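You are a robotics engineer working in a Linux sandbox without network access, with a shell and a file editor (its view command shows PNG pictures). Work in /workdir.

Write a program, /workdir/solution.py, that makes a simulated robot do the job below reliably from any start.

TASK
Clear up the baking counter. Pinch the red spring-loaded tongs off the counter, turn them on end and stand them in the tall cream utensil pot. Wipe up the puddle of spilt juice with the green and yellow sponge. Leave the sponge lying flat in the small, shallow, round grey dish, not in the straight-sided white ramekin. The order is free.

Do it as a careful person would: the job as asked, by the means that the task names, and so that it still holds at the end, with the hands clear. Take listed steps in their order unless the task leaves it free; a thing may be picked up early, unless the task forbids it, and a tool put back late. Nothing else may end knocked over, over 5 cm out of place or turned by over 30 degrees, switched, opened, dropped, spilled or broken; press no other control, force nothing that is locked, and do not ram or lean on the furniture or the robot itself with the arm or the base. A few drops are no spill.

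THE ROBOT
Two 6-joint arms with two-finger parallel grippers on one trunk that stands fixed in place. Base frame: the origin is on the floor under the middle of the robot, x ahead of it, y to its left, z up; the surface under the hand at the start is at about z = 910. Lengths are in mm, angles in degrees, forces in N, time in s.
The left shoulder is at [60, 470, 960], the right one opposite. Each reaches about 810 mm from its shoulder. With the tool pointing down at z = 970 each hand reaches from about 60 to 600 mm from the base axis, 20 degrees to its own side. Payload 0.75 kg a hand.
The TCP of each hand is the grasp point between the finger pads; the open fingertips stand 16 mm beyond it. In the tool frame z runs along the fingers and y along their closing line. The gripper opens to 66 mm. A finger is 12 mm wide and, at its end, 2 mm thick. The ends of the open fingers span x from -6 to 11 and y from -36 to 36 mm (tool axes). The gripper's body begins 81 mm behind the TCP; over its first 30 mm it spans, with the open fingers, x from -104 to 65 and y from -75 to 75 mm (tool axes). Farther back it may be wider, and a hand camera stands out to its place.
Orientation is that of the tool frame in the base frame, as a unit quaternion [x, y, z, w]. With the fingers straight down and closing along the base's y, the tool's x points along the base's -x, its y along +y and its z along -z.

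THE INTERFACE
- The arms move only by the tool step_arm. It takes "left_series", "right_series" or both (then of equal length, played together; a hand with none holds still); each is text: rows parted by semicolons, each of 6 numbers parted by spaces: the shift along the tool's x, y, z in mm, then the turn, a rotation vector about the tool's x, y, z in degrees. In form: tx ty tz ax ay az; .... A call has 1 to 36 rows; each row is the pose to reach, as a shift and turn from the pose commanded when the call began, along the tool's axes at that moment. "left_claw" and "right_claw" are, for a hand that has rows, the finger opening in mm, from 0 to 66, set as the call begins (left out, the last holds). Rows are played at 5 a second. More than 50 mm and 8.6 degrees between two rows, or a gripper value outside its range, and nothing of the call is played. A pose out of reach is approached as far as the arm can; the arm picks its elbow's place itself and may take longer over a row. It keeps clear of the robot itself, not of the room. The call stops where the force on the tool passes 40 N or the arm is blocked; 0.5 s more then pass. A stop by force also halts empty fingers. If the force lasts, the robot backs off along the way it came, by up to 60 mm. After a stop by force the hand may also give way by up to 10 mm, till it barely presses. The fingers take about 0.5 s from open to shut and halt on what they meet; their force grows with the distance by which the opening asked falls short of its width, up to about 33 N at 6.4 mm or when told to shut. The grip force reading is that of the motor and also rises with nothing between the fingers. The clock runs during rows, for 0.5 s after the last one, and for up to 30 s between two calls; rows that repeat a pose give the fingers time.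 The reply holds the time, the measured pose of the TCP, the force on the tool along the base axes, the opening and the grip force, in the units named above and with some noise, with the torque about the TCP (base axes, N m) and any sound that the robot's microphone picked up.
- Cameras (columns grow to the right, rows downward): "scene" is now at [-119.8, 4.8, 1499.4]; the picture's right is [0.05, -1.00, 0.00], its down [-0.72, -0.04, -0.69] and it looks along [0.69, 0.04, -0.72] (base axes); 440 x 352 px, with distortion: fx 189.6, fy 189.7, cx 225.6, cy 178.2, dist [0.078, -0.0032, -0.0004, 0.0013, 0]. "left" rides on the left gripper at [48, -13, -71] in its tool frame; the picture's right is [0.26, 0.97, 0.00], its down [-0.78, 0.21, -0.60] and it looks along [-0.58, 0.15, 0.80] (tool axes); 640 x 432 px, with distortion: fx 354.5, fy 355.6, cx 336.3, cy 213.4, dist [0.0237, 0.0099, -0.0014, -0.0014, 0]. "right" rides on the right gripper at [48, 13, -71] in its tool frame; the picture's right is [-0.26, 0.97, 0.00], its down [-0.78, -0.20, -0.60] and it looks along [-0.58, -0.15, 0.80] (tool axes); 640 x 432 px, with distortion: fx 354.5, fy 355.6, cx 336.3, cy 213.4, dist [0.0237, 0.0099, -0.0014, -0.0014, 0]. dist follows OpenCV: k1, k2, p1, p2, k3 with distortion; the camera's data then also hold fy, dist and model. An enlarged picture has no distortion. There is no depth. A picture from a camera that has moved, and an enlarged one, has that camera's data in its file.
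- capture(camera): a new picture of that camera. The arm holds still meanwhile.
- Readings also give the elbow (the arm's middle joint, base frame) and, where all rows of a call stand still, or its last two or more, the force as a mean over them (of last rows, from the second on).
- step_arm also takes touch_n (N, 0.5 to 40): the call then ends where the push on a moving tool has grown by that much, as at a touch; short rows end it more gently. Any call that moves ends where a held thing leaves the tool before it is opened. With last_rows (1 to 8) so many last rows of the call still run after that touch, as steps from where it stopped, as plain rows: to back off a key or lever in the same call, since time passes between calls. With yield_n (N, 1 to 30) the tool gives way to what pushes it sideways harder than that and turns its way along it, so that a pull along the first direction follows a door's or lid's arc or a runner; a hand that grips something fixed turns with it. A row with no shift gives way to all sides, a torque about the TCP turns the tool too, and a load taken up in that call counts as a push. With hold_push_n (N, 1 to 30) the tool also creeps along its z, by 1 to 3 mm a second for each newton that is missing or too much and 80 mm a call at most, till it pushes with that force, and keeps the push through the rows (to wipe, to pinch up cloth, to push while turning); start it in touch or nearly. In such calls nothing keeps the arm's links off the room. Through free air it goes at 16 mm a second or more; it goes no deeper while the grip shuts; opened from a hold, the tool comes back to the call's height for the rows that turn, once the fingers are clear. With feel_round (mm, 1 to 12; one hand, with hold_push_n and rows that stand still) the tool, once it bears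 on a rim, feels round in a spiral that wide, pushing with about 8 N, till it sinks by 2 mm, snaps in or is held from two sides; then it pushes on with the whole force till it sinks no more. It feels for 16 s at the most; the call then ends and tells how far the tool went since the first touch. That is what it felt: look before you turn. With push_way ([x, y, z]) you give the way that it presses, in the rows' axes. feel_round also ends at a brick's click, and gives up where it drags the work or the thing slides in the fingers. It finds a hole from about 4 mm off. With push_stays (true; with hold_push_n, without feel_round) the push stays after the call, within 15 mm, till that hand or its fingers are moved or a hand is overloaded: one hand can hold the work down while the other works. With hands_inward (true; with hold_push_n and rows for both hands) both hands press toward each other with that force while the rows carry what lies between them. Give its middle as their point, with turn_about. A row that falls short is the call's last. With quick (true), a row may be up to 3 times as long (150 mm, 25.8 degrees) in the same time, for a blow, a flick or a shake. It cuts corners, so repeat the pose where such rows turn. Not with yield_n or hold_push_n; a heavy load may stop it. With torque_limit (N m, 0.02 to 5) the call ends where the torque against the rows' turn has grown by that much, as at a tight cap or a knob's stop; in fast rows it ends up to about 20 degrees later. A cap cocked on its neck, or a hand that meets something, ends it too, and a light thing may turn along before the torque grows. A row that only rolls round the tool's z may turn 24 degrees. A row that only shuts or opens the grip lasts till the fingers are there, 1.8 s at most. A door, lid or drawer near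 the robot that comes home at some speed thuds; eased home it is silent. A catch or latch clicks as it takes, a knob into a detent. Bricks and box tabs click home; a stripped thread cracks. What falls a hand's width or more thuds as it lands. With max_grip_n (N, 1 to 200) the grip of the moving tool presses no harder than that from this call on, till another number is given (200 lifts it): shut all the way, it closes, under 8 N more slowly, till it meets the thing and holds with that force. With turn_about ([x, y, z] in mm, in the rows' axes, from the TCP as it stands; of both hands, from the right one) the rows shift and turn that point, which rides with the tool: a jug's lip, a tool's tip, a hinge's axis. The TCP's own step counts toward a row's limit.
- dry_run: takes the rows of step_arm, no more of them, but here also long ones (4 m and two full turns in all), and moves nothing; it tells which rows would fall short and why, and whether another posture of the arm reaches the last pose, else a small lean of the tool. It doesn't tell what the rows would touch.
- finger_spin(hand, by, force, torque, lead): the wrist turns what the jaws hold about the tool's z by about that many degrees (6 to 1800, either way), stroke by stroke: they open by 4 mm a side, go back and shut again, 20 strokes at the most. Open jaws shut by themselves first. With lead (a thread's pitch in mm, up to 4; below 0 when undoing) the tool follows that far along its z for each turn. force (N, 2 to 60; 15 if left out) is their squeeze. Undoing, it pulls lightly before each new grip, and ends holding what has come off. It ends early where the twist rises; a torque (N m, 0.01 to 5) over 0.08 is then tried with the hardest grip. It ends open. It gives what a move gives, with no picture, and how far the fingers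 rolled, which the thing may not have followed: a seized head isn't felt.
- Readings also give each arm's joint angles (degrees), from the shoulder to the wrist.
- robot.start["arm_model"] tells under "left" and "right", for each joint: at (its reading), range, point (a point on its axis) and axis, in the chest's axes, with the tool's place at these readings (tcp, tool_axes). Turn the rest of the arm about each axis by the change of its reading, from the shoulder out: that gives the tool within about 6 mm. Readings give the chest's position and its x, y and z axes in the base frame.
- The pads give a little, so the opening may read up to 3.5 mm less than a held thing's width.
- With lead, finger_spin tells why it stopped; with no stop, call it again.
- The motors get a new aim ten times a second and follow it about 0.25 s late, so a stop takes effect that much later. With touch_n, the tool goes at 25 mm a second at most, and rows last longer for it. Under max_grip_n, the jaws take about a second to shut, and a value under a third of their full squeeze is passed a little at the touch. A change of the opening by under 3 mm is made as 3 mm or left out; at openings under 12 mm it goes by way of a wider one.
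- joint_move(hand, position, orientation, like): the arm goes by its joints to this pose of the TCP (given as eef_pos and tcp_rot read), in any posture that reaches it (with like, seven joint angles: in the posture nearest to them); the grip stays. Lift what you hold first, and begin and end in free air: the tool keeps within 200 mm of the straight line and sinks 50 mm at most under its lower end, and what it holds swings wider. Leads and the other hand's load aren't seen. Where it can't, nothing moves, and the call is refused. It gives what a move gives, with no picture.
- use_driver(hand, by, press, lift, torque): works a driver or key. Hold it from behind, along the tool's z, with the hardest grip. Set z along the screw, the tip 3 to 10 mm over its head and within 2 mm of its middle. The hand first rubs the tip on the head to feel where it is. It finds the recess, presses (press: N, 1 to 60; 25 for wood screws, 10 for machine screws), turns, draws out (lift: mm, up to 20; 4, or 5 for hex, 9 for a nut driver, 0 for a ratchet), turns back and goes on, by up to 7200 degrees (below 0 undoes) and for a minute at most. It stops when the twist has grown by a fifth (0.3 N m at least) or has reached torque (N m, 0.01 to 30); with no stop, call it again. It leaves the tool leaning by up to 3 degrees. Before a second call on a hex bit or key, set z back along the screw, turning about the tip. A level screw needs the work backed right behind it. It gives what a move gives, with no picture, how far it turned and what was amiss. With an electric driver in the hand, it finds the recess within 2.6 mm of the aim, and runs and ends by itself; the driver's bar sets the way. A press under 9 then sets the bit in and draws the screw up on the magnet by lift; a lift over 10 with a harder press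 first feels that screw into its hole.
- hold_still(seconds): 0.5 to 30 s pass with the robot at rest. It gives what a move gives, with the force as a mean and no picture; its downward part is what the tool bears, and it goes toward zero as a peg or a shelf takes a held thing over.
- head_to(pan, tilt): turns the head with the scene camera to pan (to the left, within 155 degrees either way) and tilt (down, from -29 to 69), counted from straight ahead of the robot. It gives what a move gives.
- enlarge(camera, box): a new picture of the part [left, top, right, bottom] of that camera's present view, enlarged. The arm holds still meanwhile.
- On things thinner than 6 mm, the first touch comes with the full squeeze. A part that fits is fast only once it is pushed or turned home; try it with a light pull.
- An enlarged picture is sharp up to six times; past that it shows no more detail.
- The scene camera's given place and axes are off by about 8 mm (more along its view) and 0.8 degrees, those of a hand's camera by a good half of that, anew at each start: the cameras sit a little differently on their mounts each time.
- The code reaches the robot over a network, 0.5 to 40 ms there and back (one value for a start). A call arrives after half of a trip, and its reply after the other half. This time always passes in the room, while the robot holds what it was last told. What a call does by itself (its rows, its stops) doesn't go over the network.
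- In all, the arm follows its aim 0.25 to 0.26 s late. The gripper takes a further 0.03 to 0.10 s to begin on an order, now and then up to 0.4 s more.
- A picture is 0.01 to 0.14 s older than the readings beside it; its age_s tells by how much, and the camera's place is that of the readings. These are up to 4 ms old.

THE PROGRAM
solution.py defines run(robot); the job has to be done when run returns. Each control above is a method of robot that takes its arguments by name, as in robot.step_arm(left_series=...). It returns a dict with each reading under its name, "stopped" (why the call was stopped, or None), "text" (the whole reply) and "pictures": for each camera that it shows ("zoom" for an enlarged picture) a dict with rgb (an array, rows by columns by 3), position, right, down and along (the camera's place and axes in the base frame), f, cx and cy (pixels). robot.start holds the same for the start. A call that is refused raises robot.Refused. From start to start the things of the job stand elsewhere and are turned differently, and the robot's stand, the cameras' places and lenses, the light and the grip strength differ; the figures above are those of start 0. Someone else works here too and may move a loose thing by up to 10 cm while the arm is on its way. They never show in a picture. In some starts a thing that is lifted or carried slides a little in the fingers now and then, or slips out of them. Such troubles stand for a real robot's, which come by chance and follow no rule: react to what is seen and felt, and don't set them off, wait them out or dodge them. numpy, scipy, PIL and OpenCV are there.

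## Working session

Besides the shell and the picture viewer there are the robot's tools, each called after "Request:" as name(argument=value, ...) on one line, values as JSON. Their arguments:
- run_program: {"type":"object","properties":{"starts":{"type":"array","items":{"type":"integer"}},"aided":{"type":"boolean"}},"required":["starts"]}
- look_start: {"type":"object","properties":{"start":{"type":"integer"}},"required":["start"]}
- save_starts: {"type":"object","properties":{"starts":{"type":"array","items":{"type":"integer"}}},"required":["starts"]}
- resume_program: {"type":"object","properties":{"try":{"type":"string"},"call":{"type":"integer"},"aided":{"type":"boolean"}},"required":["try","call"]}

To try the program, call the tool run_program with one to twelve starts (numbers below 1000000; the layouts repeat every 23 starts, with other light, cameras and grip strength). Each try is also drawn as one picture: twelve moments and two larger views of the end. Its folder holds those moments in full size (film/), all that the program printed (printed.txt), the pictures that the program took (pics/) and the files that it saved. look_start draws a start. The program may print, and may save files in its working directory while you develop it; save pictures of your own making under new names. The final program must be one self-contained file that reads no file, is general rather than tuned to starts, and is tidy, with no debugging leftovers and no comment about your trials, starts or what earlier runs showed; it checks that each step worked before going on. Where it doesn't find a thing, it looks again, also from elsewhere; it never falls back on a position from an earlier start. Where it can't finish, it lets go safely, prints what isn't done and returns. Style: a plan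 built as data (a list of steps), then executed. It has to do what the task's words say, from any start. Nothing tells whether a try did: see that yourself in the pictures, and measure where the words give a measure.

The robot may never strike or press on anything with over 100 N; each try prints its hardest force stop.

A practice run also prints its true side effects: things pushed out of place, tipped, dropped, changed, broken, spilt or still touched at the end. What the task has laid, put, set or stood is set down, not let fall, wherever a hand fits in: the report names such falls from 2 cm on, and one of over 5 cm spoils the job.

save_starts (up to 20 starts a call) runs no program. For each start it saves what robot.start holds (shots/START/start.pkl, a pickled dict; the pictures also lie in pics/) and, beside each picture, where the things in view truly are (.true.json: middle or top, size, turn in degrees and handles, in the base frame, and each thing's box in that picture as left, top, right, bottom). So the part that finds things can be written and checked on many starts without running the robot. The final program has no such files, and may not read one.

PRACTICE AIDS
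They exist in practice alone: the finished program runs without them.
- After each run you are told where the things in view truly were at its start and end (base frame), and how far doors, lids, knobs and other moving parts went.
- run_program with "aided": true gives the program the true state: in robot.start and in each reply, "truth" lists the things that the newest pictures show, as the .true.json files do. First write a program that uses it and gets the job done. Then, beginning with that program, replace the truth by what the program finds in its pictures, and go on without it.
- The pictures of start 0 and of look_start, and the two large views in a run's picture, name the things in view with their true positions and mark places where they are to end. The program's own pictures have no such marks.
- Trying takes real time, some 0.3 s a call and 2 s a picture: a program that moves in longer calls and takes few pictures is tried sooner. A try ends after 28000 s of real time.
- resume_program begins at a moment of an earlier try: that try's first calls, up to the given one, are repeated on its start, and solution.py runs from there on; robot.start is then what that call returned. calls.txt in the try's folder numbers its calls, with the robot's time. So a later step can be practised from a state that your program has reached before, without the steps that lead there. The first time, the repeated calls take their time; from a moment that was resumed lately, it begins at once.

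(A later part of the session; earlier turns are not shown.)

```bash
cd /workdir; cat src/b_vision.py | head -520
```

```text
# ---------------------------------------------------------------- pictures

class View:
    """A picture as a pinhole camera takes it, with its colours measured against that of the counter."""

    def __init__(self, picture):
        axes = np.column_stack([picture[name] for name in ("right", "down", "along")])
        self.pose = frame(picture["position"], Rotation.from_matrix(axes))
        self.lens = np.array([[picture["f"], 0, picture["cx"]],
                              [0, picture.get("fy", picture["f"]), picture["cy"]], [0, 0, 1.0]])
        self.rgb = np.ascontiguousarray(picture["rgb"], np.float32)
        self.seen = np.ones(self.rgb.shape[:2], np.float32)
        if "dist" in picture:
            bend = np.asarray(picture["dist"], float)
            self.rgb, self.seen = cv2.undistort(self.rgb, self.lens, bend), cv2.undistort(self.seen, self.lens, bend)
        self.white = None

    @property
    def eye(self):
        return self.pose[:3, 3]

    def pixels(self, points):
        local = (points - self.eye) @ self.pose[:3, :3]
        depth = local[..., 2:]
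        pixels = local[..., :2] / np.maximum(depth, 1) * np.diag(self.lens)[:2] + self.lens[:2, 2]
        return np.where(depth > 1, np.clip(pixels, -9999, 9999), -9999).astype(np.float32)

    def rays(self, pixels):
        local = (np.asarray(pixels, float) - self.lens[:2, 2]) / np.diag(self.lens)[:2]
        return local @ self.pose[:3, :2].T + self.pose[:3, 2]

    def on_level(self, pixels, height):
        """Where the pixels' rays meet the level that high over the counter."""
        rays = self.rays(pixels)
        return self.eye + rays * (COUNTER + height - self.eye[2]) / np.minimum(rays[..., 2:], -1e-3)

    def sample(self, layer, points):
        """A layer of the picture at a two-dimensional array of points; zero outside the picture."""
        return cv2.remap(layer, self.pixels(points), None, cv2.INTER_LINEAR)

    def shows(self, points):
        return self.sample(self.seen, points) > 0.99

    def hide(self, points, spare=4):
        """Takes the silhouette of a convex body out of what the picture shows."""
        pixels = self.pixels(points)
        pixels = pixels[pixels[:, 0] > -9999].astype(np.int32)
        if len(pixels):
            hull = cv2.convexHull(pixels)
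            cv2.fillConvexPoly(self.seen, hull, 0)
            cv2.polylines(self.seen, [hull], True, 0, 2 * spare)

    def hide_balls(self, balls):
        depths = (balls[:, :3] - self.eye) @ self.pose[:3, 2]
        for pixel, depth, radius in zip(self.pixels(balls[:, :3]), depths, balls[:, 3]):
            if depth > 2 * radius:
                cv2.circle(self.seen, pixel.astype(int).tolist(), int(self.lens[0, 0] * radius / depth) + 2, 0, -1)

    def without(self, mask):
        view = copy(self)
        view.seen = self.seen * (cv2.dilate(mask.astype(np.uint8), np.ones((7, 7), np.uint8)) == 0)
        return view

    def balance(self, points, otherwise=None):
        """Takes the colour at these points of the counter as the picture's reference."""
        colours = self.sample(self.rgb, points)[self.shows(points)]
        self.white = np.median(colours, 0) if len(colours) > 30 or otherwise is None else otherwise

    @cached_property
    def tones(self):
        """Redness, yellowness and brightness, all zero on the bare counter."""
        logs = np.log((cv2.GaussianBlur(self.rgb, (0, 0), 0.7) + 4) / (self.white + 4)).astype(np.float32)
        return logs[..., 0] - logs[..., 1], logs[..., 1] - logs[..., 2], logs.mean(2)

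    @cached_property
    def red(self):
        redness, yellowness, _ = self.tones
        return np.minimum(ramp(redness, 0.15, 0.4), ramp(redness - yellowness, 0.25, 0.55)) * self.seen

    @cached_property
    def spongy(self):
        redness, yellowness, _ = self.tones
        return np.minimum(ramp(-redness, 0.0, 0.14), ramp(yellowness - redness, 0.22, 0.48))

    @cached_property
    def juicy(self):
        redness, yellowness, brightness = self.tones
        return np.min([ramp(yellowness, 0.05, 0.19), ramp(-yellowness, -0.7, -0.5), ramp(brightness, 0.02, 0.2),
                       ramp(redness, -0.06, 0.02), ramp(-redness, -0.35, -0.25)], 0)

    @cached_property
    def grey(self):
        redness, yellowness, brightness = self.tones
        return (-redness - yellowness) / 0.25 * ramp(brightness, -0.6, -0.2) * (1 - self.spongy)

    @cached_property
    def cream(self):
        redness, _, brightness = self.tones
        return (np.maximum(brightness, 0) / 0.9 - redness / 0.4) * (1 - self.spongy)


def stitched(views):
    """One view from several enlarged pictures that a camera took from the same place."""
    focus = max(view.lens[0, 0] for view in views)
    corners = np.vstack([(np.array([[0, 0], view.seen.shape[::-1]]) - view.lens[:2, 2]) * focus / view.lens[0, 0]
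                         for view in views])
    low, size = corners.min(0), np.ptp(corners, axis=0).astype(int)
    whole = View(dict(zip(("right", "down", "along"), views[0].pose[:3, :3].T), position=views[0].eye, f=focus,
                      cx=-low[0], cy=-low[1], rgb=np.zeros((size[1], size[0], 3))))
    whole.seen[:] = 0
    for view in views:
        warp = whole.lens @ inverse(view.lens)
        part = cv2.warpPerspective(cv2.erode(view.seen, np.ones((5, 5)), borderValue=0), warp, tuple(size)) > 0.99
        whole.rgb[part] = cv2.warpPerspective(view.rgb, warp, tuple(size), flags=cv2.INTER_CUBIC)[part].clip(0)
        whole.seen[part] = 1
    return whole


class CounterMap:
    """The grain of the counter, seen from above at a millimetre a cell."""

    cells = grid(np.arange(*WORK_X), np.arange(*WORK_Y), [COUNTER])[:, :, 0]

    def __init__(self, view):
        self.grain, self.bare = self.grain_in(view, self.cells)

    @staticmethod
    def grain_in(view, cells):
        redness, yellowness, brightness = (cv2.blur(view.sample(tone, cells), (3, 3)) for tone in view.tones)
        shown = view.shows(cells)
        bare = (abs(redness) < 0.17) & (abs(yellowness) < 0.2) & (brightness > -0.8) & (brightness < 0.55)
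        bare = cv2.morphologyEx(bare.astype(np.uint8), cv2.MORPH_CLOSE, np.ones((5, 5), np.uint8)) & shown
        bare = cv2.erode(bare, np.ones((7, 7), np.uint8)).astype(np.float32)
        shade = np.log(view.sample(view.rgb, cells).sum(2) + 12) * bare
        fine, coarse = (cv2.GaussianBlur(shade, (0, 0), blur) / (cv2.GaussianBlur(bare, (0, 0), blur) + 1e-4)
                        for blur in (1.2, 7))
        return np.clip(fine - coarse, -0.15, 0.15) * bare, bare

    def bare_points(self):
        return self.cells[::10, ::10][self.bare[::10, ::10] > 0][None]

    def bare_share(self, point, radius):
        return self.bare[length(self.cells - point) < radius].sum() / (np.pi * radius ** 2)

    def clutter(self, view):
        """Posts for whatever else the view shows at the back of the counter, the taller the farther inside it."""
        covered = ((self.bare == 0) & view.shows(self.cells) & (self.cells[..., 0] > 350)).astype(np.uint8)
        for operation, size in ((cv2.MORPH_OPEN, 15), (cv2.MORPH_CLOSE, 31)):
            covered = cv2.morphologyEx(covered, operation, np.ones((size, size), np.uint8))
        depths = ndimage.distance_transform_edt(covered)[::-20, ::20]
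        cells = self.cells[::-20, ::20][depths > 6]
        return np.c_[cells[:, :2], np.full(len(cells), 12), 20 + 2 * depths[depths > 6]]

    def matches(self, view, half, reach):
        """Pairs of counter points: where the view puts a patch of grain, and where the map has it."""
        grain, bare = self.grain_in(view, self.cells)
        full = cv2.blur(bare, (2 * half, 2 * half))[half:-half:half, half:-half:half] > 0.65
        pairs = []
        for row, column in (np.argwhere(full) + 1) * half:
            top, left = max(row - half - reach, 0), max(column - half - reach, 0)
            window = self.grain[top:row + half + reach, left:column + half + reach]
            patch = grain[row - half:row + half, column - half:column + half]
            fit = cv2.matchTemplate(window, patch, cv2.TM_CCOEFF_NORMED)
            i, j = np.unravel_index(fit.argmax(), fit.shape)
            if fit[i, j] > 0.4 and 0 < i < fit.shape[0] - 1 and 0 < j < fit.shape[1] - 1:
                peak = [(a - c) / (2 * (a - 2 * b + c) - 1e-9) for a, b, c in (fit[i - 1:i + 2, j], fit[i, j - 1:j + 2])]
                moved = np.array([top + i + half - row, left + j + half - column]) + peak
                pairs.append([self.cells[row, column], self.cells[row, column] + [*moved, 0]])
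        return np.array(pairs).reshape(-1, 2, 3)

    def locate(self, view):
        """Corrects the view's pose by the grain that it shows. Tells whether that worked."""
        given, change = view.pose, np.zeros(6)
        for half, reach in ((22, 40), (16, 12), (14, 5)):
            pairs = self.matches(view, half, reach)
            if len(pairs) >= 8:
                flat = np.ascontiguousarray(pairs[..., :2].swapaxes(0, 1))
                pairs = pairs[cv2.estimateAffine2D(*flat, ransacReprojThreshold=4)[1].ravel() > 0]
            if len(pairs) < 8:
                view.pose = given
                return False
            pixels = view.pixels(pairs[:, 0])

            def misfit(trial):
                view.pose = nudged(given, trial)
                return np.r_[(view.on_level(pixels, 0) - pairs[:, 1])[:, :2].ravel(), trial / [8, 8, 8, 2, 2, 2]]

            change = least_squares(misfit, change, loss="soft_l1").x
            errors = length(misfit(change)[:-6].reshape(-1, 2))
        if np.sum(errors < 1.5) < 14 or length(change[:3]) > 50 or length(change[3:]) > 12:
            view.pose = given
        return view.pose is not given


# ---------------------------------------------------------------- finding things

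SPONGE_LONG, SPONGE_WIDE, SPONGE_HIGH = 95.0, 64.0, 32.0
POT_RADIUS, POT_HIGH, POT_FLOOR = 55.0, 130.0, 5.0
DISH_RADIUS, DISH_HIGH = 45.0, 31.0
TONGS_LONG, TONGS_HIGH = 264.0, 30.0

SPONGE_BODY = slab(SPONGE_LONG, SPONGE_WIDE, (2, SPONGE_HIGH), 7)
POT_BODY = np.vstack([ring(POT_RADIUS - 3, 2), ring(POT_RADIUS, POT_HIGH)])
DISH_BODY = np.vstack([ring(24, 0), ring(38, 13), ring(DISH_RADIUS, DISH_HIGH)])


def outline(view, body, spot, count=72):
    """Points along the silhouette of a convex body and level normals that point out of it, in the body's frame."""
    eye = carry(inverse(on_counter(spot)), view.eye)
    shadow = (eye + (body - eye) * eye[2] / np.maximum(eye[2] - body[:, 2:], 5))[:, :2].astype(np.float32)
    order = cv2.convexHull(shadow, returnPoints=False).ravel()
    order = np.r_[order, order[0]]
    sides = np.diff(shadow[order], axis=0)
    run = np.r_[0, np.cumsum(length(np.diff(body[order], axis=0)))]
    at = (np.arange(count) + 0.5) * run[-1] / count
    points = np.column_stack([np.interp(at, run, values) for values in body[order].T])
    along = sides[np.searchsorted(run, at) - 1]
    return points, np.c_[along[:, 1], -along[:, 0], np.zeros(count)] / length(along)[:, None]


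def contrast(view, layer, points, normals, width):
    """Scores spots by how much stronger the layer is just inside an outline than just outside it."""
    def score(spots):
        inner, outer = placed(spots, points - width * normals), placed(spots, points + width * normals)
        step = np.clip(view.sample(layer, inner) - view.sample(layer, outer), -1, 1)
        return np.mean(step * view.shows(inner) * view.shows(outer), 1)
    return score


def snap(view, layer, body, spot, reach):
    """Fits a body's outline to the nearest edges of a layer. Gives the spot and the share of what shows that fits."""
    points, normals = outline(view, body, spot)
    steps = np.linspace(-reach, reach, 33)
    probes = carry(on_counter(spot), points[:, None] + steps[:, None] * normals[:, None])
    fall = -ndimage.gaussian_filter1d(view.sample(layer, probes), 1.5, axis=1, order=1, mode="nearest")
    strongest = np.maximum(fall - 0.5 * fall.max(1, keepdims=True), 0)
    shown = view.shows(probes).all(1)
    found = shown & (fall.max(1) * 32 / reach > 0.3)
    if found.sum() < 10:
        return spot, 0.0
    edges = (strongest @ steps)[found] / strongest.sum(1)[found]
    points, normals = points[found], normals[found]
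    lever = np.radians(points[:, 0] * normals[:, 1] - points[:, 1] * normals[:, 0])
    effect = np.c_[normals[:, :2], lever, np.ones(len(lever))]
    fit = least_squares(lambda x: np.r_[effect @ x - edges, x * [0.1, 0.1, 0.1, 1]], np.zeros(4), loss="soft_l1",
                        f_scale=0.5)
    share = np.sum(abs(fit.fun[:-4]) < 2) / max(shown.sum(), len(shown) / 2)
    return np.r_[carry(on_counter(spot), [*fit.x[:2], 0])[:2], spot[2] + fit.x[2]], share


def fit_body(view, layer, body, seeds, spread, headings):
    """The spot near one of the seeds where a body's silhouette shows best, and the share of it that shows."""
    coarse = [search(contrast(view, layer, *outline(view, body, seed, 40), 5), seed, [[(spread, 5), (spread, 5), headings]])
              for seed in seeds]
    fits = []
    for spot, _ in sorted(coarse, key=lambda found: -found[1])[:3]:
        for reach in (8, 5, 4):
            spot, share = snap(view, layer, body, spot, reach)
        fits.append((spot, share))
    return max(fits, key=lambda found: found[1], default=(None, 0.0))


def blobs(view, layer, height, least, join=1):
    """The patches of a layer over the work area, as points on a level; largest first."""
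    cells = grid(np.arange(WORK_X[0] - 60, WORK_X[1], 2), np.arange(*WORK_Y, 2), [COUNTER + height])[:, :, 0]
    mask = (view.sample(layer, cells) > 0.5) & view.shows(cells)
    labels, count = ndimage.label(cv2.dilate(mask.astype(np.uint8), np.ones((join, join), np.uint8)))
    areas = 4 * np.bincount(labels[mask], minlength=count + 1)
    return [cells[mask & (labels == label)][:, :2] for label in np.argsort(-areas)[:6] if areas[label] >= least]


def round_seeds(view, height):
    seeds = grid(np.arange(WORK_X[0] + 70, WORK_X[1], 60), np.arange(WORK_Y[0] + 50, WORK_Y[1], 60), [0]).reshape(-1, 3)
    return seeds[view.shows(placed(seeds, np.array([[0, 0, height]])))[:, 0]]


def find_pot(view):
    spot, share = fit_body(view, view.cream, POT_BODY, round_seeds(view, POT_HIGH / 2), 30, (0, 1))
    return on_counter([*spot[:2], 0]) if share > 0.5 else None


def find_dish(view):
    view = view.without(view.spongy > 0.5)
    spot, share = fit_body(view, view.grey, DISH_BODY, round_seeds(view, DISH_HIGH), 30, (0, 1))
    return on_counter([*spot[:2], 0]) if share > 0.55 else None


def dish_shows_at(view, place):
    """Whether what the sponge leaves to be seen of the dish is at that place."""
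    spot, share = snap(view.without(view.spongy > 0.5), view.grey, DISH_BODY, np.r_[place[:2, 3], 0], 5)
    note("   dish shows", spot[:2] - place[:2, 3], round(share, 2))
    return share > 0.3 and length(spot[:2] - place[:2, 3]) < 5


def sponge_patches(view, lift=0.0):
    return [points.mean(0) for points in blobs(view, view.spongy, lift + SPONGE_HIGH, 1200)[:3]]


def find_sponge(view, lift=0.0):
    """The frame of the sponge, if it lies flat that high over the counter."""
    seeds = [(*middle, heading) for middle in sponge_patches(view, lift) for heading in range(0, 180, 45)]
    spot, share = fit_body(view, view.spongy, SPONGE_BODY + lift * Z, seeds, 35, (22.5, 7.5))
    note("   sponge fit", spot, round(share, 2))
    return raised(on_counter(spot), lift) if share > 0.7 else None


def held_sponge(view, place):
    """Corrects the frame of the level sponge in the fingers, across the line of sight."""
    spot, lift = np.r_[place[:2, 3], heading_of(place)], place[2, 3] - COUNTER
    seen, share = fit_body(view, view.spongy, SPONGE_BODY + lift * Z, [spot], 25, (10, 5))
    miss, sight = np.r_[(seen - spot)[:2], 0], place[:3, 3] - view.eye
    note("   held sponge", miss - sight * (miss @ sight) / (sight @ sight), round(share, 2))
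    return shift(*miss - sight * (miss @ sight) / (sight @ sight)) @ place if share > 0.35 else place


def find_juice(view):
    """Points all over the puddle."""
    return next(iter(blobs(view, cv2.GaussianBlur(view.juicy, (0, 0), 1.5), 0, 1800)), None)


def tongs_arms(places, heights):
    """Points on both arms of the open tongs; their frame has its origin at the hinge and its x toward the tips."""
    return np.array([[s, side * (5.5 + 0.108 * s), z] for s in places for side in (-1, 1) for z in heights])


TONGS_RED = np.vstack([tongs_arms(np.r_[22:164:10, 214:262:7], (9, 15, 21)), ring(7, 29, 6), ring(6, 15, 6) - 13 * X])
TONGS_NOT_RED = np.vstack([tongs_arms([171, 180, 192, 202, 270, 276], (15,)), [[s, 0, 15] for s in range(150, 250, 20)]])


def find_tongs(view):
    red = cv2.GaussianBlur(view.red, (0, 0), 1.0)

    def score(spots):
        return view.sample(red, placed(spots, TONGS_RED)).mean(1) - 0.4 * view.sample(red, placed(spots, TONGS_NOT_RED)).mean(1)

    fits = []
    for points in blobs(view, red, TONGS_HIGH / 2, 300, join=30):
        middle = points.mean(0)
        axis = np.linalg.svd(points - middle, full_matrices=False)[2][0]
        for way in (axis, -axis):
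            heading = np.degrees(np.arctan2(way[1], way[0]))

            def about_middle(trials):
                angles = np.radians(heading + trials[:, 2])
                ways = np.c_[np.cos(angles), np.sin(angles)]
                return np.c_[middle + ways * trials[:, :1] + ways[:, ::-1] * [-1, 1] * trials[:, 1:2], np.degrees(angles)]

            best, fit = search(lambda trials: score(about_middle(trials)), [-125, 0, 0],
                               [[(80, 8), (24, 3), (12, 1.5)], [(8, 1), (3, 0.75), (1.5, 0.3)]])
            fits.append((about_middle(best[None])[0], fit))
    spot, fit = max(fits, key=lambda found: found[1], default=(None, 0.0))
    if fit < 0.3:
        return None
    shown = view.shows(placed(spot, TONGS_RED)).mean()
    return on_counter(spot) if fit > 0.55 * shown else None


# The shut tongs from the side, as (along, across, 0).
SHUT_RED = np.array([[s, z, 0] for s in np.r_[22:164:10, 218:258:6] for z in (-7, 0, 7)])
SHUT_NOT_RED = np.array([[s, z, 0] for s in range(25, 265, 20) for z in (-18, 18)] +
                        [[s, z, 0] for s in (8, 170, 176, 190, 202, 268, 272) for z in (-3, 3)])


def held_tongs(view, place, pinch):
    """Corrects the frame of the shut tongs for a slide and a swing about the point where they are pinched."""
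    plane = place @ shift(pinch, 0, TONGS_HIGH / 2) @ turn(X, 90) @ shift(z=-COUNTER)
    red = cv2.GaussianBlur(view.red, (0, 0), 1.0)

    def score(spots):
        inside, outside = (view.sample(red, carry(plane, placed(spots, points - pinch * X))).mean(1)
                           for points in (SHUT_RED, SHUT_NOT_RED))
        return inside - outside - length(spots) / 2000

    spot, fit = search(score, (0, 0, 0), [[(75, 5), (20, 4), (60, 3)], [(5, 1), (4, 1), (3, 0.5)]])
    note("   held tongs", spot, round(float(fit), 2))
    return plane @ on_counter(spot) @ turn(X, -90) @ shift(-pinch, 0, -TONGS_HIGH / 2) if fit > 0.35 else None


def tongs_stand_in(view, pot):
    """Whether a red handle rises out of the pot."""
    heights = np.arange(POT_HIGH + 10, POT_HIGH + 100, 10)

    def score(trials):
        across = trials[:, None, :2] + trials[:, None, 2:] * (heights[:, None] - POT_HIGH)
        return view.sample(view.red, carry(pot, np.dstack([across, np.broadcast_to(heights, across.shape[:2])]))).mean(1)

    best, fit = search(score, np.zeros(4), [[(40, 20), (44, 4), (0.5, 0.25), (0.5, 0.05)]])
    note("   tongs in pot", best, fit)
    return fit > 0.7


@dataclass(frozen=True, eq=False)
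class Thing:
    """A thing of the job: how to find it, its outline, and upright posts (x, y, radius, height) that cover it."""
    name: str
    find: Callable
    body: np.ndarray
    posts: np.ndarray


POT = Thing("pot", find_pot, POT_BODY, np.array([[0, 0, POT_RADIUS, POT_HIGH]]))
DISH = Thing("dish", find_dish, DISH_BODY, np.array([[0, 0, DISH_RADIUS, DISH_HIGH]]))
SPONGE = Thing("sponge", find_sponge, SPONGE_BODY,
               np.array([[x, y, 19, SPONGE_HIGH] for x in (-31, 0, 31) for y in (-15, 15)]))
TONGS = Thing("tongs", find_tongs, tongs_arms((-20, TONGS_LONG), (0, TONGS_HIGH)),
              np.array([[x, y, 16, TONGS_HIGH] for x, y, _ in tongs_arms(range(-5, 260, 26), (0,)) * [1, 0.6, 1]]))
```

```bash
cd /workdir; cat src/c_arm.py; cat src/z_dev.py
```

```text
# ---------------------------------------------------------------- arms

OPEN = 66.0
TIP_X, TIP_Z = 3.0, 16.5
DOWN = turn(Y, 180)

# By how many degrees each joint trails its command, going down and going up.
DRAG = np.array([[-0.2, -1.8, -0.4, -0.2, -0.3, -0.2], [0.2, 0.1, 0.4, 0.2, 0.1, 0.2]])

# Balls (x, y, z, radius) that cover the open gripper, in tool axes.
FINGER_BALLS = np.array([[x, side * y, z, radius] for side in (-1, 1) for x, y, z, radius in
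                         ((3, 35, 11, 6), (3, 38, -6, 11), (-8, 43, -28, 13), (14, 43, -28, 13),
                          (-14, 46, -54, 15), (20, 46, -54, 15))], float)
BODY_BALLS = np.array([[0, y, -87, 24] for y in (-56, -28, 0, 28, 56)] +
                      [[52, y, -79, 15] for y in (-13, 13)] +
                      [[x, y, z, 22] for x, z in ((-92, -118), (-62, -122)) for y in (-8, 8)] +
                      [[-8, 0, -120, 35], [0, 0, -160, 42], [0, 0, -200, 36]], float)

# The edges round the end of a finger, as the hand's camera sees them: (x, z) on the finger's inner face.
NEAR_FINGER_EDGE = np.array([[24.2, -25.5], [8.7, 16.9], [-1.9, 17.1], [-4.3, -11.1]])
FAR_FINGER_EDGE = np.array([[16.2, -15.2], [8.5, 16.9], [-1.7, 16.9], [-7.2, -9.4]])


def gaps(poses, balls, posts):
    """The least gap between the balls at each pose and upright posts (x, y, radius, height over the counter)."""
    poses, posts = np.reshape(poses, (-1, 4, 4)), np.reshape(posts, (-1, 4))
    posts = posts[length(posts[:, None, :2] - poses[:, :2, 3]).min(1) - posts[:, 2] < 230]
    centres = (balls[:, :3] @ poses[:, :3, :3].swapaxes(1, 2) + poses[:, None, :3, 3])[:, :, None]
    beside = np.hypot(centres[..., 0] - posts[:, 0], centres[..., 1] - posts[:, 1]) - posts[:, 2]
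    above = centres[..., 2] - COUNTER - posts[:, 3]
    distance = np.hypot(np.maximum(beside, 0), np.maximum(above, 0)) + np.minimum(np.maximum(beside, above), 0)
    return (distance - balls[:, 3:]).min((1, 2), initial=999)


def paced(poses, speed):
    """A pose for each row of a move through these poses that starts and ends gently; speed is in mm a second."""
    legs = [offset(start, end) for start, end in zip(poses, poses[1:])]
    times = np.cumsum([0] + [max(length(leg[:3]), 5 * length(leg[3:]), 1e-6) * 5 / speed for leg in legs])
    paces = np.ones(int(np.ceil(times[-1])) + (times[-1] > 2))
    paces[[0, -1]] = 0.5
    rows = []
    for time in np.cumsum(paces) / paces.sum() * times[-1]:
        leg = min(np.searchsorted(times, time), len(legs)) - 1
        rows.append(nudged(poses[leg], legs[leg] * (time - times[leg]) / (times[leg + 1] - times[leg])))
    return rows


class Linkage:
    """The kinematics of an arm, with the elbow up and the wrist bent forward."""

    def __init__(self, model, chest):
        tool = frame(np.add(model["tcp"], chest), Rotation.from_matrix(np.transpose(model["tool_axes"])))
        self.shoulder, elbow, wrist = np.add(model["point"], chest)[[1, 3, 5]]
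        self.upper, self.fore, self.hand = length([elbow - self.shoulder, wrist - elbow, tool[:3, 3] - wrist])
        self.zero = np.zeros(6)
        self.zero[1:3] = self.joints(tool)[1:3] - np.array(model["at"])[[1, 3]]
        self.limits = np.array(model["range"], float)[[0, 1, 3, 4, 5, 6]]
        self.limits[[2, 4], 0] = 15, 10

    def joints(self, pose):
        reach = pose[:3, 3] - self.hand * pose[:3, 2] - self.shoulder
        bend = np.arccos(np.clip((reach @ reach - self.upper ** 2 - self.fore ** 2) / (2 * self.upper * self.fore), -1, 1))
        lean = (np.arctan2(length(reach[:2]), reach[2])
                - np.arctan2(self.fore * np.sin(bend), self.upper + self.fore * np.cos(bend)))
        swing, lean, bend = np.degrees([np.arctan2(reach[1], reach[0]), lean, bend])
        wrist = (turn(Z, swing) @ turn(Y, lean + bend))[:3, :3].T @ pose[:3, :3]
        angles = (np.arctan2(wrist[1, 2], wrist[0, 2]), np.arccos(np.clip(wrist[2, 2], -1, 1)),
                  np.arctan2(wrist[2, 1], -wrist[2, 0]))
        return np.array([swing, lean, bend, *np.degrees(angles)]) - self.zero

    def pose(self, joints):
        swing, lean, bend, roll, pitch, spin = joints + self.zero
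        return (shift(*self.shoulder) @ turn(Z, swing) @ turn(Y, lean) @ shift(z=self.upper) @ turn(Y, bend)
                @ shift(z=self.fore) @ turn(Z, roll) @ turn(Y, pitch) @ shift(z=self.hand) @ turn(Z, spin))


class Hand:
    """One arm with its gripper and camera. Poses are true ones, in the map's frame, unless they are called read."""

    def __init__(self, robot, side):
        self.robot, self.side = robot, side
        self.linkage = Linkage(robot.start["arm_model"][side], robot.start["chest position"])
        self.rest = shift(280, self.linkage.shoulder[1] * 0.85, COUNTER + 230) @ DOWN
        self.take(robot.start)
        self.aim = self.read
        self.error, self.drag = np.zeros(6), DRAG.copy()
        view = View(robot.start["pictures"][side])
        self.mount = self.given_mount = inverse(self.read) @ view.pose
        self.finger_views = [view] if self.is_open else []
        self.white = None
        self.load = self.grip = self.took_at = None

    def take(self, reply):
        self.read = frame(reply[f"{self.side}_eef_pos"], Rotation.from_quat(reply[f"{self.side}_tcp_rot"]))
        self.width, self.grip_force = reply[f"{self.side}_width"], reply[f"{self.side}_grip_force"]
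        self.elbow = np.array(reply[f"{self.side}_elbow"])

    @property
    def pose(self):
        return nudged(self.read, self.error)

    @property
    def is_open(self):
        return self.width > OPEN - 2

    @property
    def squeezes(self):
        return self.grip_force > 2.5

    @property
    def load_place(self):
        return self.pose @ inverse(self.grip)

    def finger_balls(self):
        """Balls that cover the fingers as they stand, in tool axes."""
        return FINGER_BALLS - np.sign(FINGER_BALLS[:, 1:2]) * [0, (OPEN - self.width) / 2, 0, 0]

    def front_balls(self):
        """Balls that cover the fingers and what they hold, in tool axes."""
        if not self.load:
            return self.finger_balls()
        x, y, radius, height = self.load.posts.T
        return np.vstack([self.finger_balls(), np.c_[carry(inverse(self.grip), np.c_[x, y, height / 2]), radius]])

    def arm_balls(self):
        """Balls that cover the gripper and the forearm, in the base frame."""
        balls = np.vstack([self.finger_balls(), BODY_BALLS])
        centres = carry(self.pose, balls[:, :3])
        return np.c_[np.vstack([centres, np.linspace(centres[-1], self.elbow, 8)]), np.r_[balls[:, 3], [45] * 8]]

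    def joints(self, pose):
        return self.linkage.joints(nudged(pose, -self.error))

    def leeway(self, poses):
        """By how many degrees each pose keeps off the joints' ends, the stretched arm and the straight wrist."""
        joints = np.array([self.joints(pose) for pose in poses])
        return np.minimum(joints - self.linkage.limits[:, 0], self.linkage.limits[:, 1] - joints).min(1)

    def sweep(self, start, end):
        """Poses along the way on which all joints turn evenly from one pose to another."""
        first, last = self.joints(start), self.joints(end)
        count = int(np.max(abs(last - first) / [4, 4, 6, 8, 8, 10])) + 3
        return [nudged(self.linkage.pose(joints), self.error) for joints in np.linspace(first, last, count)[1:]]

    def play(self, aims, claw=None):
        """Commands read poses, a row each. Gives why the hand did not get to the last, or None."""
        for first in range(0, len(aims), 36):
            part, back = aims[first:first + 36], inverse(self.aim)
            rows = ";".join(" ".join(f"{value:.2f}" for value in offset(np.eye(4), back @ aim)) for aim in part)
            jaws = {} if claw is None else {f"{self.side}_claw": claw}
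            reply = self.robot.step_arm(**{f"{self.side}_series": rows}, **jaws)
            self.take(reply)
            note("play", self.robot.n, self.side, len(part), "->", self.pose[:3, 3], "lag", offset(self.read, part[-1])[:3], "f", reply[f"{self.side}_wrist_force"], "w", self.width, self.grip_force, reply["stopped"] or "")
            if "now the measured one" in reply["text"]:
                self.aim = self.read
            elif reply["stopped"] or "short by" in reply["text"]:
                way = [aim for start, end in zip([self.aim] + part, part) for aim in line(start, end, 4, 1)]
                self.aim = min(way, key=lambda aim: apart(aim, self.read))
            else:
                self.aim = part[-1]
                continue
            return reply["stopped"] or "it cannot reach that far"
        return None

    def follow(self, way, stride, touching):
        """Commands the poses with each joint leading by what friction holds it back, and learns that lead."""
        reached = self.linkage.joints(self.read)
        lead, going, aims = self.linkage.joints(self.aim) - reached, np.zeros(6), [self.aim]
        for pose in way:
            joints = self.joints(pose)
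            moves = abs(joints - reached) > 0.1
            going[moves], reached[moves] = np.sign(joints - reached)[moves], joints[moves]
            lead[going < 0], lead[going > 0] = self.drag[0, going < 0], self.drag[1, going > 0]
            aims += line(aims[-1], self.linkage.pose(joints + lead), stride, 8)
        stop = self.play(aims[1:] + aims[-1:])
        note("   left", offset(self.pose, way[-1]))
        if not stop and not touching:
            lag = self.linkage.joints(self.aim) - self.linkage.joints(self.read)
            self.drag += 0.7 * np.array([going < 0, going > 0]) * (np.clip(lag, DRAG - 1.5, DRAG + 1.5) - self.drag)
        return stop

    def move(self, *poses, speed=150, touching=False):
        """Goes through the poses in straight lines; after an alarm over a load that is still there, it goes on."""
        way = paced([self.pose, *poses], speed)
        for _ in range(6):
            stop = self.follow(way, min(2 + 0.4 * speed, 46), touching)
            self.check_load()
            if not stop:
                return
            if "left the tool" not in stop:
                break
            way = way[np.argmin([apart(pose, self.pose) for pose in way]):]
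        raise Trouble(f"the {self.side} hand was held up: {stop}")

    def settle(self, pose, within=2.5, speed=80):
        """Goes to a pose, and takes out what is left of the way down to so many mm."""
        for _ in range(3):
            self.move(pose, speed=speed)
            if np.all(abs(offset(self.pose, pose)[:3]) < within):
                break

    def jaws(self, opening, rows=3):
        self.play([self.aim] * rows, claw=opening)

    def grasp(self, thing, grip, opening):
        """Shuts the fingers on a thing; grip is the tool's pose in that thing's frame."""
        self.jaws(opening, rows=5)
        self.load, self.grip, self.took_at = thing, grip, self.pose
        self.check_load()

    def check_load(self):
        if self.load and not self.squeezes:
            name, self.load = self.load.name, None
            raise Trouble(f"the fingers do not have the {name}")

    def release(self, *openings):
        self.load = None
        for opening in (*openings, OPEN):
            self.jaws(opening)

    def look(self, counter):
        """A picture from the hand's camera; the grain of the counter in it corrects the hand's pose."""
        view = View(self.robot.capture(camera=self.side)["pictures"][self.side])
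        if len(self.finger_views) < 3 and self.is_open:
            self.finger_views.append(view)
            self.find_mount()
        view.pose = self.pose @ self.mount
        for side in (-1, 1):
            finger = [[x, side * (self.width / 2 + y), z] for x, y, z in
                      (*product((-3, 10), (0, 3), (18,)), *product((-24, 30), (0, 22), (-48,)))]
            view.hide(carry(self.pose, finger), 5)
        view.balance(counter.bare_points(), self.white)
        self.white = view.white
        if counter.locate(view):
            self.error = offset(self.read, view.pose @ inverse(self.mount))
            note("look", self.side, "error", self.error, "at", self.pose[:3, 3])
        return view

    def find_mount(self):
        """Finds how the camera sits on the gripper from where the ends of the open fingers show in its pictures."""
        view = self.finger_views[-1]
        view.pose = self.given_mount
        near = np.sign(view.eye[1])
        points, normals = [], []
        for side, edge in ((near, NEAR_FINGER_EDGE), (-near, FAR_FINGER_EDGE)):
            corners = np.insert(edge, 1, side * OPEN / 2, axis=1)
            pixels = view.pixels(corners)
            for k in range(3):
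                across = (pixels[k + 1] - pixels[k])[::-1] * [1, -1]
                across *= np.sign(across @ (pixels[k] + pixels[k + 1] - pixels[0] - pixels[3])) / length(across)
                points.append(np.linspace(corners[k], corners[k + 1], 14)[1:-1])
                normals.append(np.tile(across, (12, 1)))
        points, normals = np.vstack(points), np.vstack(normals).astype(np.float32)
        shade = np.log(cv2.GaussianBlur(np.mean([each.rgb[..., 0] for each in self.finger_views], 0), (0, 0), 0.8) + 8)

        def score(shifts, width):
            pixels = view.pixels(points - shifts[:, None])
            outer, inner = (cv2.remap(shade, pixels + way * normals, None, cv2.INTER_LINEAR) for way in (width, -width))
            return np.tanh((outer - inner) / 0.5).mean(1)

        rough, _ = search(lambda shifts: score(shifts, 3.5) - (length(shifts) / 50) ** 2, np.zeros(3), [[(16, 1)] * 3])
        best, _ = search(lambda shifts: score(shifts, 1.2), rough, [[(3, 0.3)] * 3])
        note("mount", best, round(float(_), 2))
        self.mount = shift(*best) @ self.given_mount


# ---- development hooks
import pickle
np.set_printoptions(suppress=True, linewidth=250, precision=1)
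def note(*a): print(*a)
class Tap:
    def __init__(s, robot): s.r = robot; s.start = robot.start; s.Refused = robot.Refused; s.log = []; s.n = 0; s.last = {}
    def __getattr__(s, name):
        def call(**kw):
            rep = getattr(s.r, name)(**kw); s.n += 1
            s.log.append((name, kw, rep))
            if "sound" in rep["text"] or "heard" in rep["text"]: print("   #%d" % s.n, [l for l in rep["text"].split("\n") if "sound" in l or "heard" in l])
            if rep.get("pictures"):
                for t in rep.get("truth", []):
                    if t["name"] in ("tongs", "sponge", "soap dish", "utensil pot"):
                        key = (t["centre"], t.get("yaw"), t.get("tilt"), t.get("top_z"), t.get("foot_top_z"))
                        if s.last.get(t["name"]) != key: print("   #%d truth" % s.n, t["name"], *key)
                        s.last[t["name"]] = key
            return rep
        return call
_run = run
def run(robot):
    tap = Tap(robot)
    try: _run(tap)
    finally:
        pickle.dump(dict(start=robot.start, log=tap.log), open("log.pkl", "wb"))
        print(" " * 2500)
```

```bash
cd /workdir; sed -n 1,340p src/d_job.py
```

```text
# ---------------------------------------------------------------- the robot at the counter

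COUNTER_POST = (0, 0, 9999, 0)
UNREACHABLE = 1000
BOWS = ((0, 0, 0), (0, 0, 50), (0, 0, 110), (-70, 0, 40), (0, 70, 40), (0, -70, 40))


def crowding(gap):
    """The cost of poses that leave these gaps."""
    costs = np.maximum(25 - gap, 0) ** 2 / 10
    return costs.max() + costs.mean()


def strain(leeway):
    """The cost of poses that leave the joints this leeway."""
    costs = np.maximum(25 - leeway, 0) ** 2 / 10 + UNREACHABLE * (leeway < 0)
    return costs.max() + costs.mean()


def cheapest(options, cost, what):
    options = list(options)
    costs = [cost(option) for option in options]
    note("   cheapest", what, round(min(costs), 1))
    if min(costs) >= UNREACHABLE:
        raise Trouble(f"there is no way to {what}")
    return options[int(np.argmin(costs))]


class Job:
    """What the robot knows of the counter, and how it looks and gets about there."""

    def __init__(self, robot):
        self.robot = robot
        self.hands = self.right, self.left = Hand(robot, "right"), Hand(robot, "left")
        self.head = self.counter = self.juice = None
        self.clutter = np.zeros((0, 4))
        self.places = {}
        self.flat, self.pushed = True, []
        self.wiped = self.laid = self.turned = self.stood = self.checked = False

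    def holder(self, thing):
        return next((hand for hand in self.hands if hand.load is thing), None)

    def zoom(self, point, span):
        """An enlarged picture from the head, about so many mm wide at that point, with the arms left out."""
        size = np.array(self.head.seen.shape[::-1])
        depth = (point - self.head.eye) @ self.head.pose[:3, 2]
        half = size * np.clip(self.head.lens[0, 0] * span / depth / size[0], 1 / 6, 1) / 2
        middle = np.clip(self.head.pixels(point), half, size - half)
        box = [int(value) for value in (*(middle - half), *(middle + half))]
        view = View(self.robot.enlarge(camera="scene", box=box)["pictures"]["zoom"])
        view.white = self.head.white
        for hand in self.hands:
            view.hide_balls(hand.arm_balls())
        return view

    def panorama(self):
        view = stitched([self.zoom(np.array([410, y, COUNTER]), 500) for y in (430, 145, -145, -430)])
        view.white = self.head.white
        return view

    def close_up(self, thing):
        return self.zoom(carry(self.places[thing], thing.body.mean(0)), 440)

    def wide_views(self):
        """Ever more searching looks: from the head with the hands out of the way, and then from the empty hands."""
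        for hand in self.hands:
            self.park(hand)
        yield self.panorama()
        for hand in self.hands:
            for share in () if hand.load else (0.9, 0.4):
                self.travel(hand, shift(320, hand.rest[1, 3] * share, COUNTER + 220) @ turn(Y, 10) @ DOWN)
                yield hand.look(self.counter)
            self.park(hand)

    def sight(self, thing, view):
        """Notes where a view shows a thing. Gives how far any of it is from where it was last seen, or None."""
        before = self.places.get(thing)
        place = self.sponge_in(view) if thing is SPONGE else thing.find(view)
        if place is None and thing is DISH and before is not None and dish_shows_at(view, before):
            place = before
        if place is None:
            note("no", thing.name)
            return None
        if thing is SPONGE and before is not None and place[:3, 0] @ before[:3, 0] < 0:
            place = place @ turn(Z, 180)
        self.places[thing] = place
        moved = np.inf if before is None else length(carry(place, thing.body) - carry(before, thing.body)).max()
        note("find", thing.name, place[:3, 3], round(heading_of(place), 1), "moved", round(moved, 1))
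        return moved

    def stays(self, thing, within, view):
        """Whether the view, or else the head, shows a thing within so many mm of where it was last seen."""
        moved = self.sight(thing, view)
        if moved is None:
            moved = self.sight(thing, self.close_up(thing))
        return moved is not None and moved < within

    def glance(self, thing):
        """Whether the head sees a thing near where it was last seen."""
        return thing in self.places and self.sight(thing, self.close_up(thing)) is not None

    def find(self, thing):
        """Finds a thing anew, moving the hands if it has to."""
        if not self.glance(thing) and all(self.sight(thing, view) is None for view in self.wide_views()):
            raise Trouble(f"the {thing.name} is nowhere to be seen")

    def sponge_in(self, view):
        """The sponge lies on the dish where it would be too near it to lie on the counter."""
        if DISH in self.places:
            place = find_sponge(view, DISH_HIGH)
            if place is not None and length(place[:2, 3] - self.places[DISH][:2, 3]) < 42:
                return place
        return find_sponge(view)

    def posts(self, but):
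        """Upright posts that cover all that stands on the counter."""
        posts = [self.clutter]
        for thing, place in self.places.items():
            if thing is TONGS and self.stood:
                posts.append([[*self.places[POT][:2, 3], 80, TONGS_LONG + 25]])
            elif thing not in but and not self.holder(thing):
                tops = carry(place, thing.posts[:, [0, 1, 3]])
                posts.append(np.c_[tops[:, :2], thing.posts[:, 2], np.maximum(tops[:, 2] - COUNTER, thing.posts[:, 3])])
        return np.vstack(posts)

    def cost(self, hand, poses, touched=()):
        """How ill these poses suit a hand: for its joints, and for coming near what it is not to touch."""
        cost = strain(hand.leeway(poses))
        if cost < UNREACHABLE:
            body = gaps(poses, BODY_BALLS, np.vstack([self.posts(()), COUNTER_POST]))
            cost += min(crowding(np.minimum(body, gaps(poses, hand.front_balls(), self.posts(touched)))), 500)
        return cost

    def travel(self, hand, goal):
        """Takes a hand to a pose on a short way that is clear of everything."""
        def way(option):
            up, over, bow = option
            first, last = raised(hand.pose, up), raised(goal, over)
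            sweep = hand.sweep(first, last)
            arch = np.sin(np.linspace(0, np.pi, len(sweep) + 1)[1:])
            return first, [shift(*np.multiply(bow, share)) @ pose for pose, share in zip(sweep, arch)]

        def cost(option):
            first, sweep = way(option)
            low = crowding(gaps(sweep, hand.front_balls(), COUNTER_POST))
            return self.cost(hand, [first] * bool(option[0]) + sweep) + low + (sum(option[:2]) + length(option[2])) / 12

        best = cheapest(product((0, 40, 90), (0, 40), BOWS), cost, f"take the {hand.side} hand there")
        note("travel", best)
        first, sweep = way(best)
        hand.move(first, *sweep, goal)

    def back_off(self, hand, distance=70):
        """Draws the fingers back along their length, as far as the arm allows."""
        way = line(hand.pose, hand.pose @ shift(z=-distance), 10)
        way = way[:int(np.cumprod(hand.leeway(way) > 0).sum())]
        if way:
            hand.move(way[-1], speed=60)

    def park(self, hand):
        if length(hand.pose[:3, 3] - hand.rest[:3, 3]) > 90:
            self.travel(hand, hand.rest)

    def approach(self, thing, plan):
        """Brings a hand down over a thing, looking on the way. The plan gives the hand and its way in the thing's frame."""
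        for _ in range(4):
            self.find(thing)
            hand, way = plan(self)
            self.park(self.left if hand is self.right else self.right)
            self.travel(hand, self.places[thing] @ way[0])
            if self.stays(thing, 25, hand.look(self.counter)):
                hand.settle(self.places[thing] @ way[1])
                if self.stays(thing, 8, hand.look(self.counter)):
                    return hand, way[2:]
                self.back_off(hand, 40)
        raise Trouble(f"the {thing.name} does not stay where it is seen")

    def recover(self):
        """After a mishap the empty hands open and get out of the way."""
        for hand in self.hands:
            if not hand.load:
                if not hand.is_open:
                    hand.release()
                if hand.pose[2, 3] < COUNTER + 80 or length(hand.pose[:2, 3] - self.places.get(POT, np.eye(4))[:2, 3]) < 60:
                    self.back_off(hand)
                self.park(hand)

    def put_back(self):
        """Sets down what the hands hold where they took it up."""
        for hand in self.hands:
            if hand.load:
                self.travel(hand, raised(hand.took_at, 40))
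                hand.move(hand.took_at, speed=40, touching=True)
                way_out = slide_off(hand.load_place, hand.grip) if hand.load is SPONGE else ()
                hand.release()
                for pose in way_out:
                    hand.move(pose, speed=40, touching=True)
        self.recover()


def survey(job):
    job.robot.head_to(pan=0, tilt=48)
    job.head = View(job.robot.capture(camera="scene")["pictures"]["scene"])
    view = job.panorama()
    view.balance(grid(np.arange(300, 550, 10), np.arange(-400, 400, 10), [COUNTER])[:, :, 0])
    job.head.white = view.white
    job.counter = CounterMap(view)
    rest = view.without(np.zeros_like(view.seen))
    for thing in (POT, DISH, SPONGE, TONGS):
        place = thing.find(view)
        if place is not None:
            job.places[thing] = place
            rest.hide(carry(place, thing.body), 8)
    juice = find_juice(view)
    if juice is not None:
        rest.hide(on_the_counter(juice)[0], 8)
    job.clutter = job.counter.clutter(rest)
    job.juice = juice
    note("survey", {t.name: np.r_[p[:2, 3], heading_of(p)] for t, p in job.places.items()}, juice.mean(0), len(job.clutter))


def on_the_counter(points):
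    return np.c_[points, np.full(len(points), COUNTER)][None]


# ---------------------------------------------------------------- the sponge

SQUEEZED = 38.0
HEADINGS = range(0, 360, 15)

# The sponge is as wide as the open jaws. So one finger goes down beside it first and nudges it into line, and the
# other then comes down past its far edge: (gap at the first finger, its depth under the sponge's top, roll of the hand).
STRADDLE = ((5, -55, 14), (5, -12, 14), (5, 9, 14), (-4, 9, 14), (-8, 8, 3), (-10, 12, 0), (-10, 22, 0))


def is_on_dish(place):
    return place[2, 3] > COUNTER + DISH_HIGH / 2


def fingertips_at(height, flip, lean):
    """The tool pointing down over a frame's origin and closing along its y, leaning toward its -x."""
    return shift(z=height) @ turn(Y, -lean) @ turn(Z, flip) @ DOWN @ shift(x=-TIP_X, z=-TIP_Z)


def straddle(flip, lean, side):
    edge = shift(y=side * OPEN / 2, z=SPONGE_HIGH)
    return [shift(y=side * gap, z=-depth) @ edge @ turn(X, -side * roll) @ inverse(edge)
            @ fingertips_at(SPONGE_HIGH, flip, lean) for gap, depth, roll in STRADDLE]


def slide_off(place, grip):
    """The way of the open fingers off the sponge. They leave it lengthwise, as going up they would catch its edges."""
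    along, _, height = carry(grip, [TIP_X, 0, TIP_Z])
    beyond, halfway = 75 * np.sign(grip[0, 0]) - along, SPONGE_HIGH / 2 - height
    return [place @ shift(x, 0, halfway + up) @ grip for x, up in ((0, 0), (beyond, 0), (beyond, 55))]


def push(start, end, height, flip, lean):
    """The way of the fingers as they come down, push along a frame's x that high over it, and leave."""
    return [shift(x=x) @ fingertips_at(height + up, flip, lean)
            for x, up in ((start, 75), (start, 35), (start, 0), (end, 0), (end - 12, 0), (end - 12, 55))]


def push_along(hand, poses):
    hand.jaws(36)
    for pose in poses:
        hand.move(pose, speed=40, touching=True)
    hand.release()


def push_sponge_flat(job):
    """Sweeps the fingers over the sponge toward bare counter, so high that they catch it only while it is askew."""
    hand = job.right
    middle = next((middle for view in job.wide_views() for middle in sponge_patches(view)
                   if length(job.clutter[:, :2] - middle).min(initial=99) > 20), None)
    if middle is None:
        raise Trouble("the sponge is nowhere to be seen")
    job.glance(DISH)
    job.places.pop(SPONGE, None)

    def way(heading, flip, lean):
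        return [on_counter([*middle, heading]) @ pose for pose in push(-80, 55, 48, flip, lean)]

    @cache
    def landing_cost(heading):
        landing = on_counter([*middle, heading]) @ shift(x=85)
        room = gaps(landing, np.array([[0, 0, 0, 20]]), job.posts(()))
        again = sum(np.cos(np.radians(heading - earlier)) ** 2 for earlier in job.pushed[-1:])
        return crowding(room) + 150 * (1 - job.counter.bare_share(landing[:3, 3], 65)) + 60 * again

    best = cheapest(product(HEADINGS, (0, 180), (-20, 0, 20)),
                    lambda option: job.cost(hand, way(*option), (DISH,)) + landing_cost(option[0]) + abs(option[2]) / 2,
                    "reach the sponge")
    note("sweep plan", middle, best)
    job.pushed.append(best[0])
    job.travel(hand, way(*best)[0])
    hand.look(job.counter)
    push_along(hand, way(*best)[1:])
    job.park(hand)
    job.find(SPONGE)
    job.flat = True


def lap(job, heading):
    """Frames of the sponge at the corners of a lap over the juice, and by how much its neighbours cut the lap."""
    axes = turn(Z, heading)[:2, :2]
    local = job.juice @ axes
    middle = on_counter([*axes @ (local.max(0) + local.min(0)) / 2, heading])
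    reach = np.maximum(np.ptp(local, axis=0) / 2 + 16 - [SPONGE_LONG / 2, SQUEEZED / 2], [5, 22])
    balls, posts = np.c_[SPONGE.posts[:, :2], np.zeros(6), SPONGE.posts[:, 2]], job.posts((SPONGE,))
    corners, cut = [], 0
    for corner in ((-1, -1), (-1, 1), (1, 1), (1, -1)):
        shares = np.linspace(1, 0.4, 7)
        frames = [middle @ shift(*reach * corner * share) for share in shares]
        best = np.argmax(np.minimum(gaps(frames, balls, posts), 6) + shares)
        corners.append(frames[best])
        cut += 1 - shares[best]
    return corners, cut


def wiping_costs(job, laps, grip, place):
    """How ill each of the laps suits the hand with that grip on the sponge, coming from that place."""
    return [job.cost(job.right, [corner @ grip for corner in corners], (SPONGE,)) + 60 * cut + twist(place, corners[0]) / 6
            for corners, cut in laps]


def plan_sponge(job):
    """The hand leans as reach demands, and so that it will keep off the things beside the juice."""
    place = job.places[SPONGE]
    touched = (SPONGE, DISH) if is_on_dish(place) else (SPONGE,)
    laps = [lap(job, heading) for heading in HEADINGS if job.juice is not None and not job.wiped]

    @cache
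    def later_cost(flip, lean):
        return min(wiping_costs(job, laps, fingertips_at(10, flip, lean), place), default=0)

    def cost(option):
```

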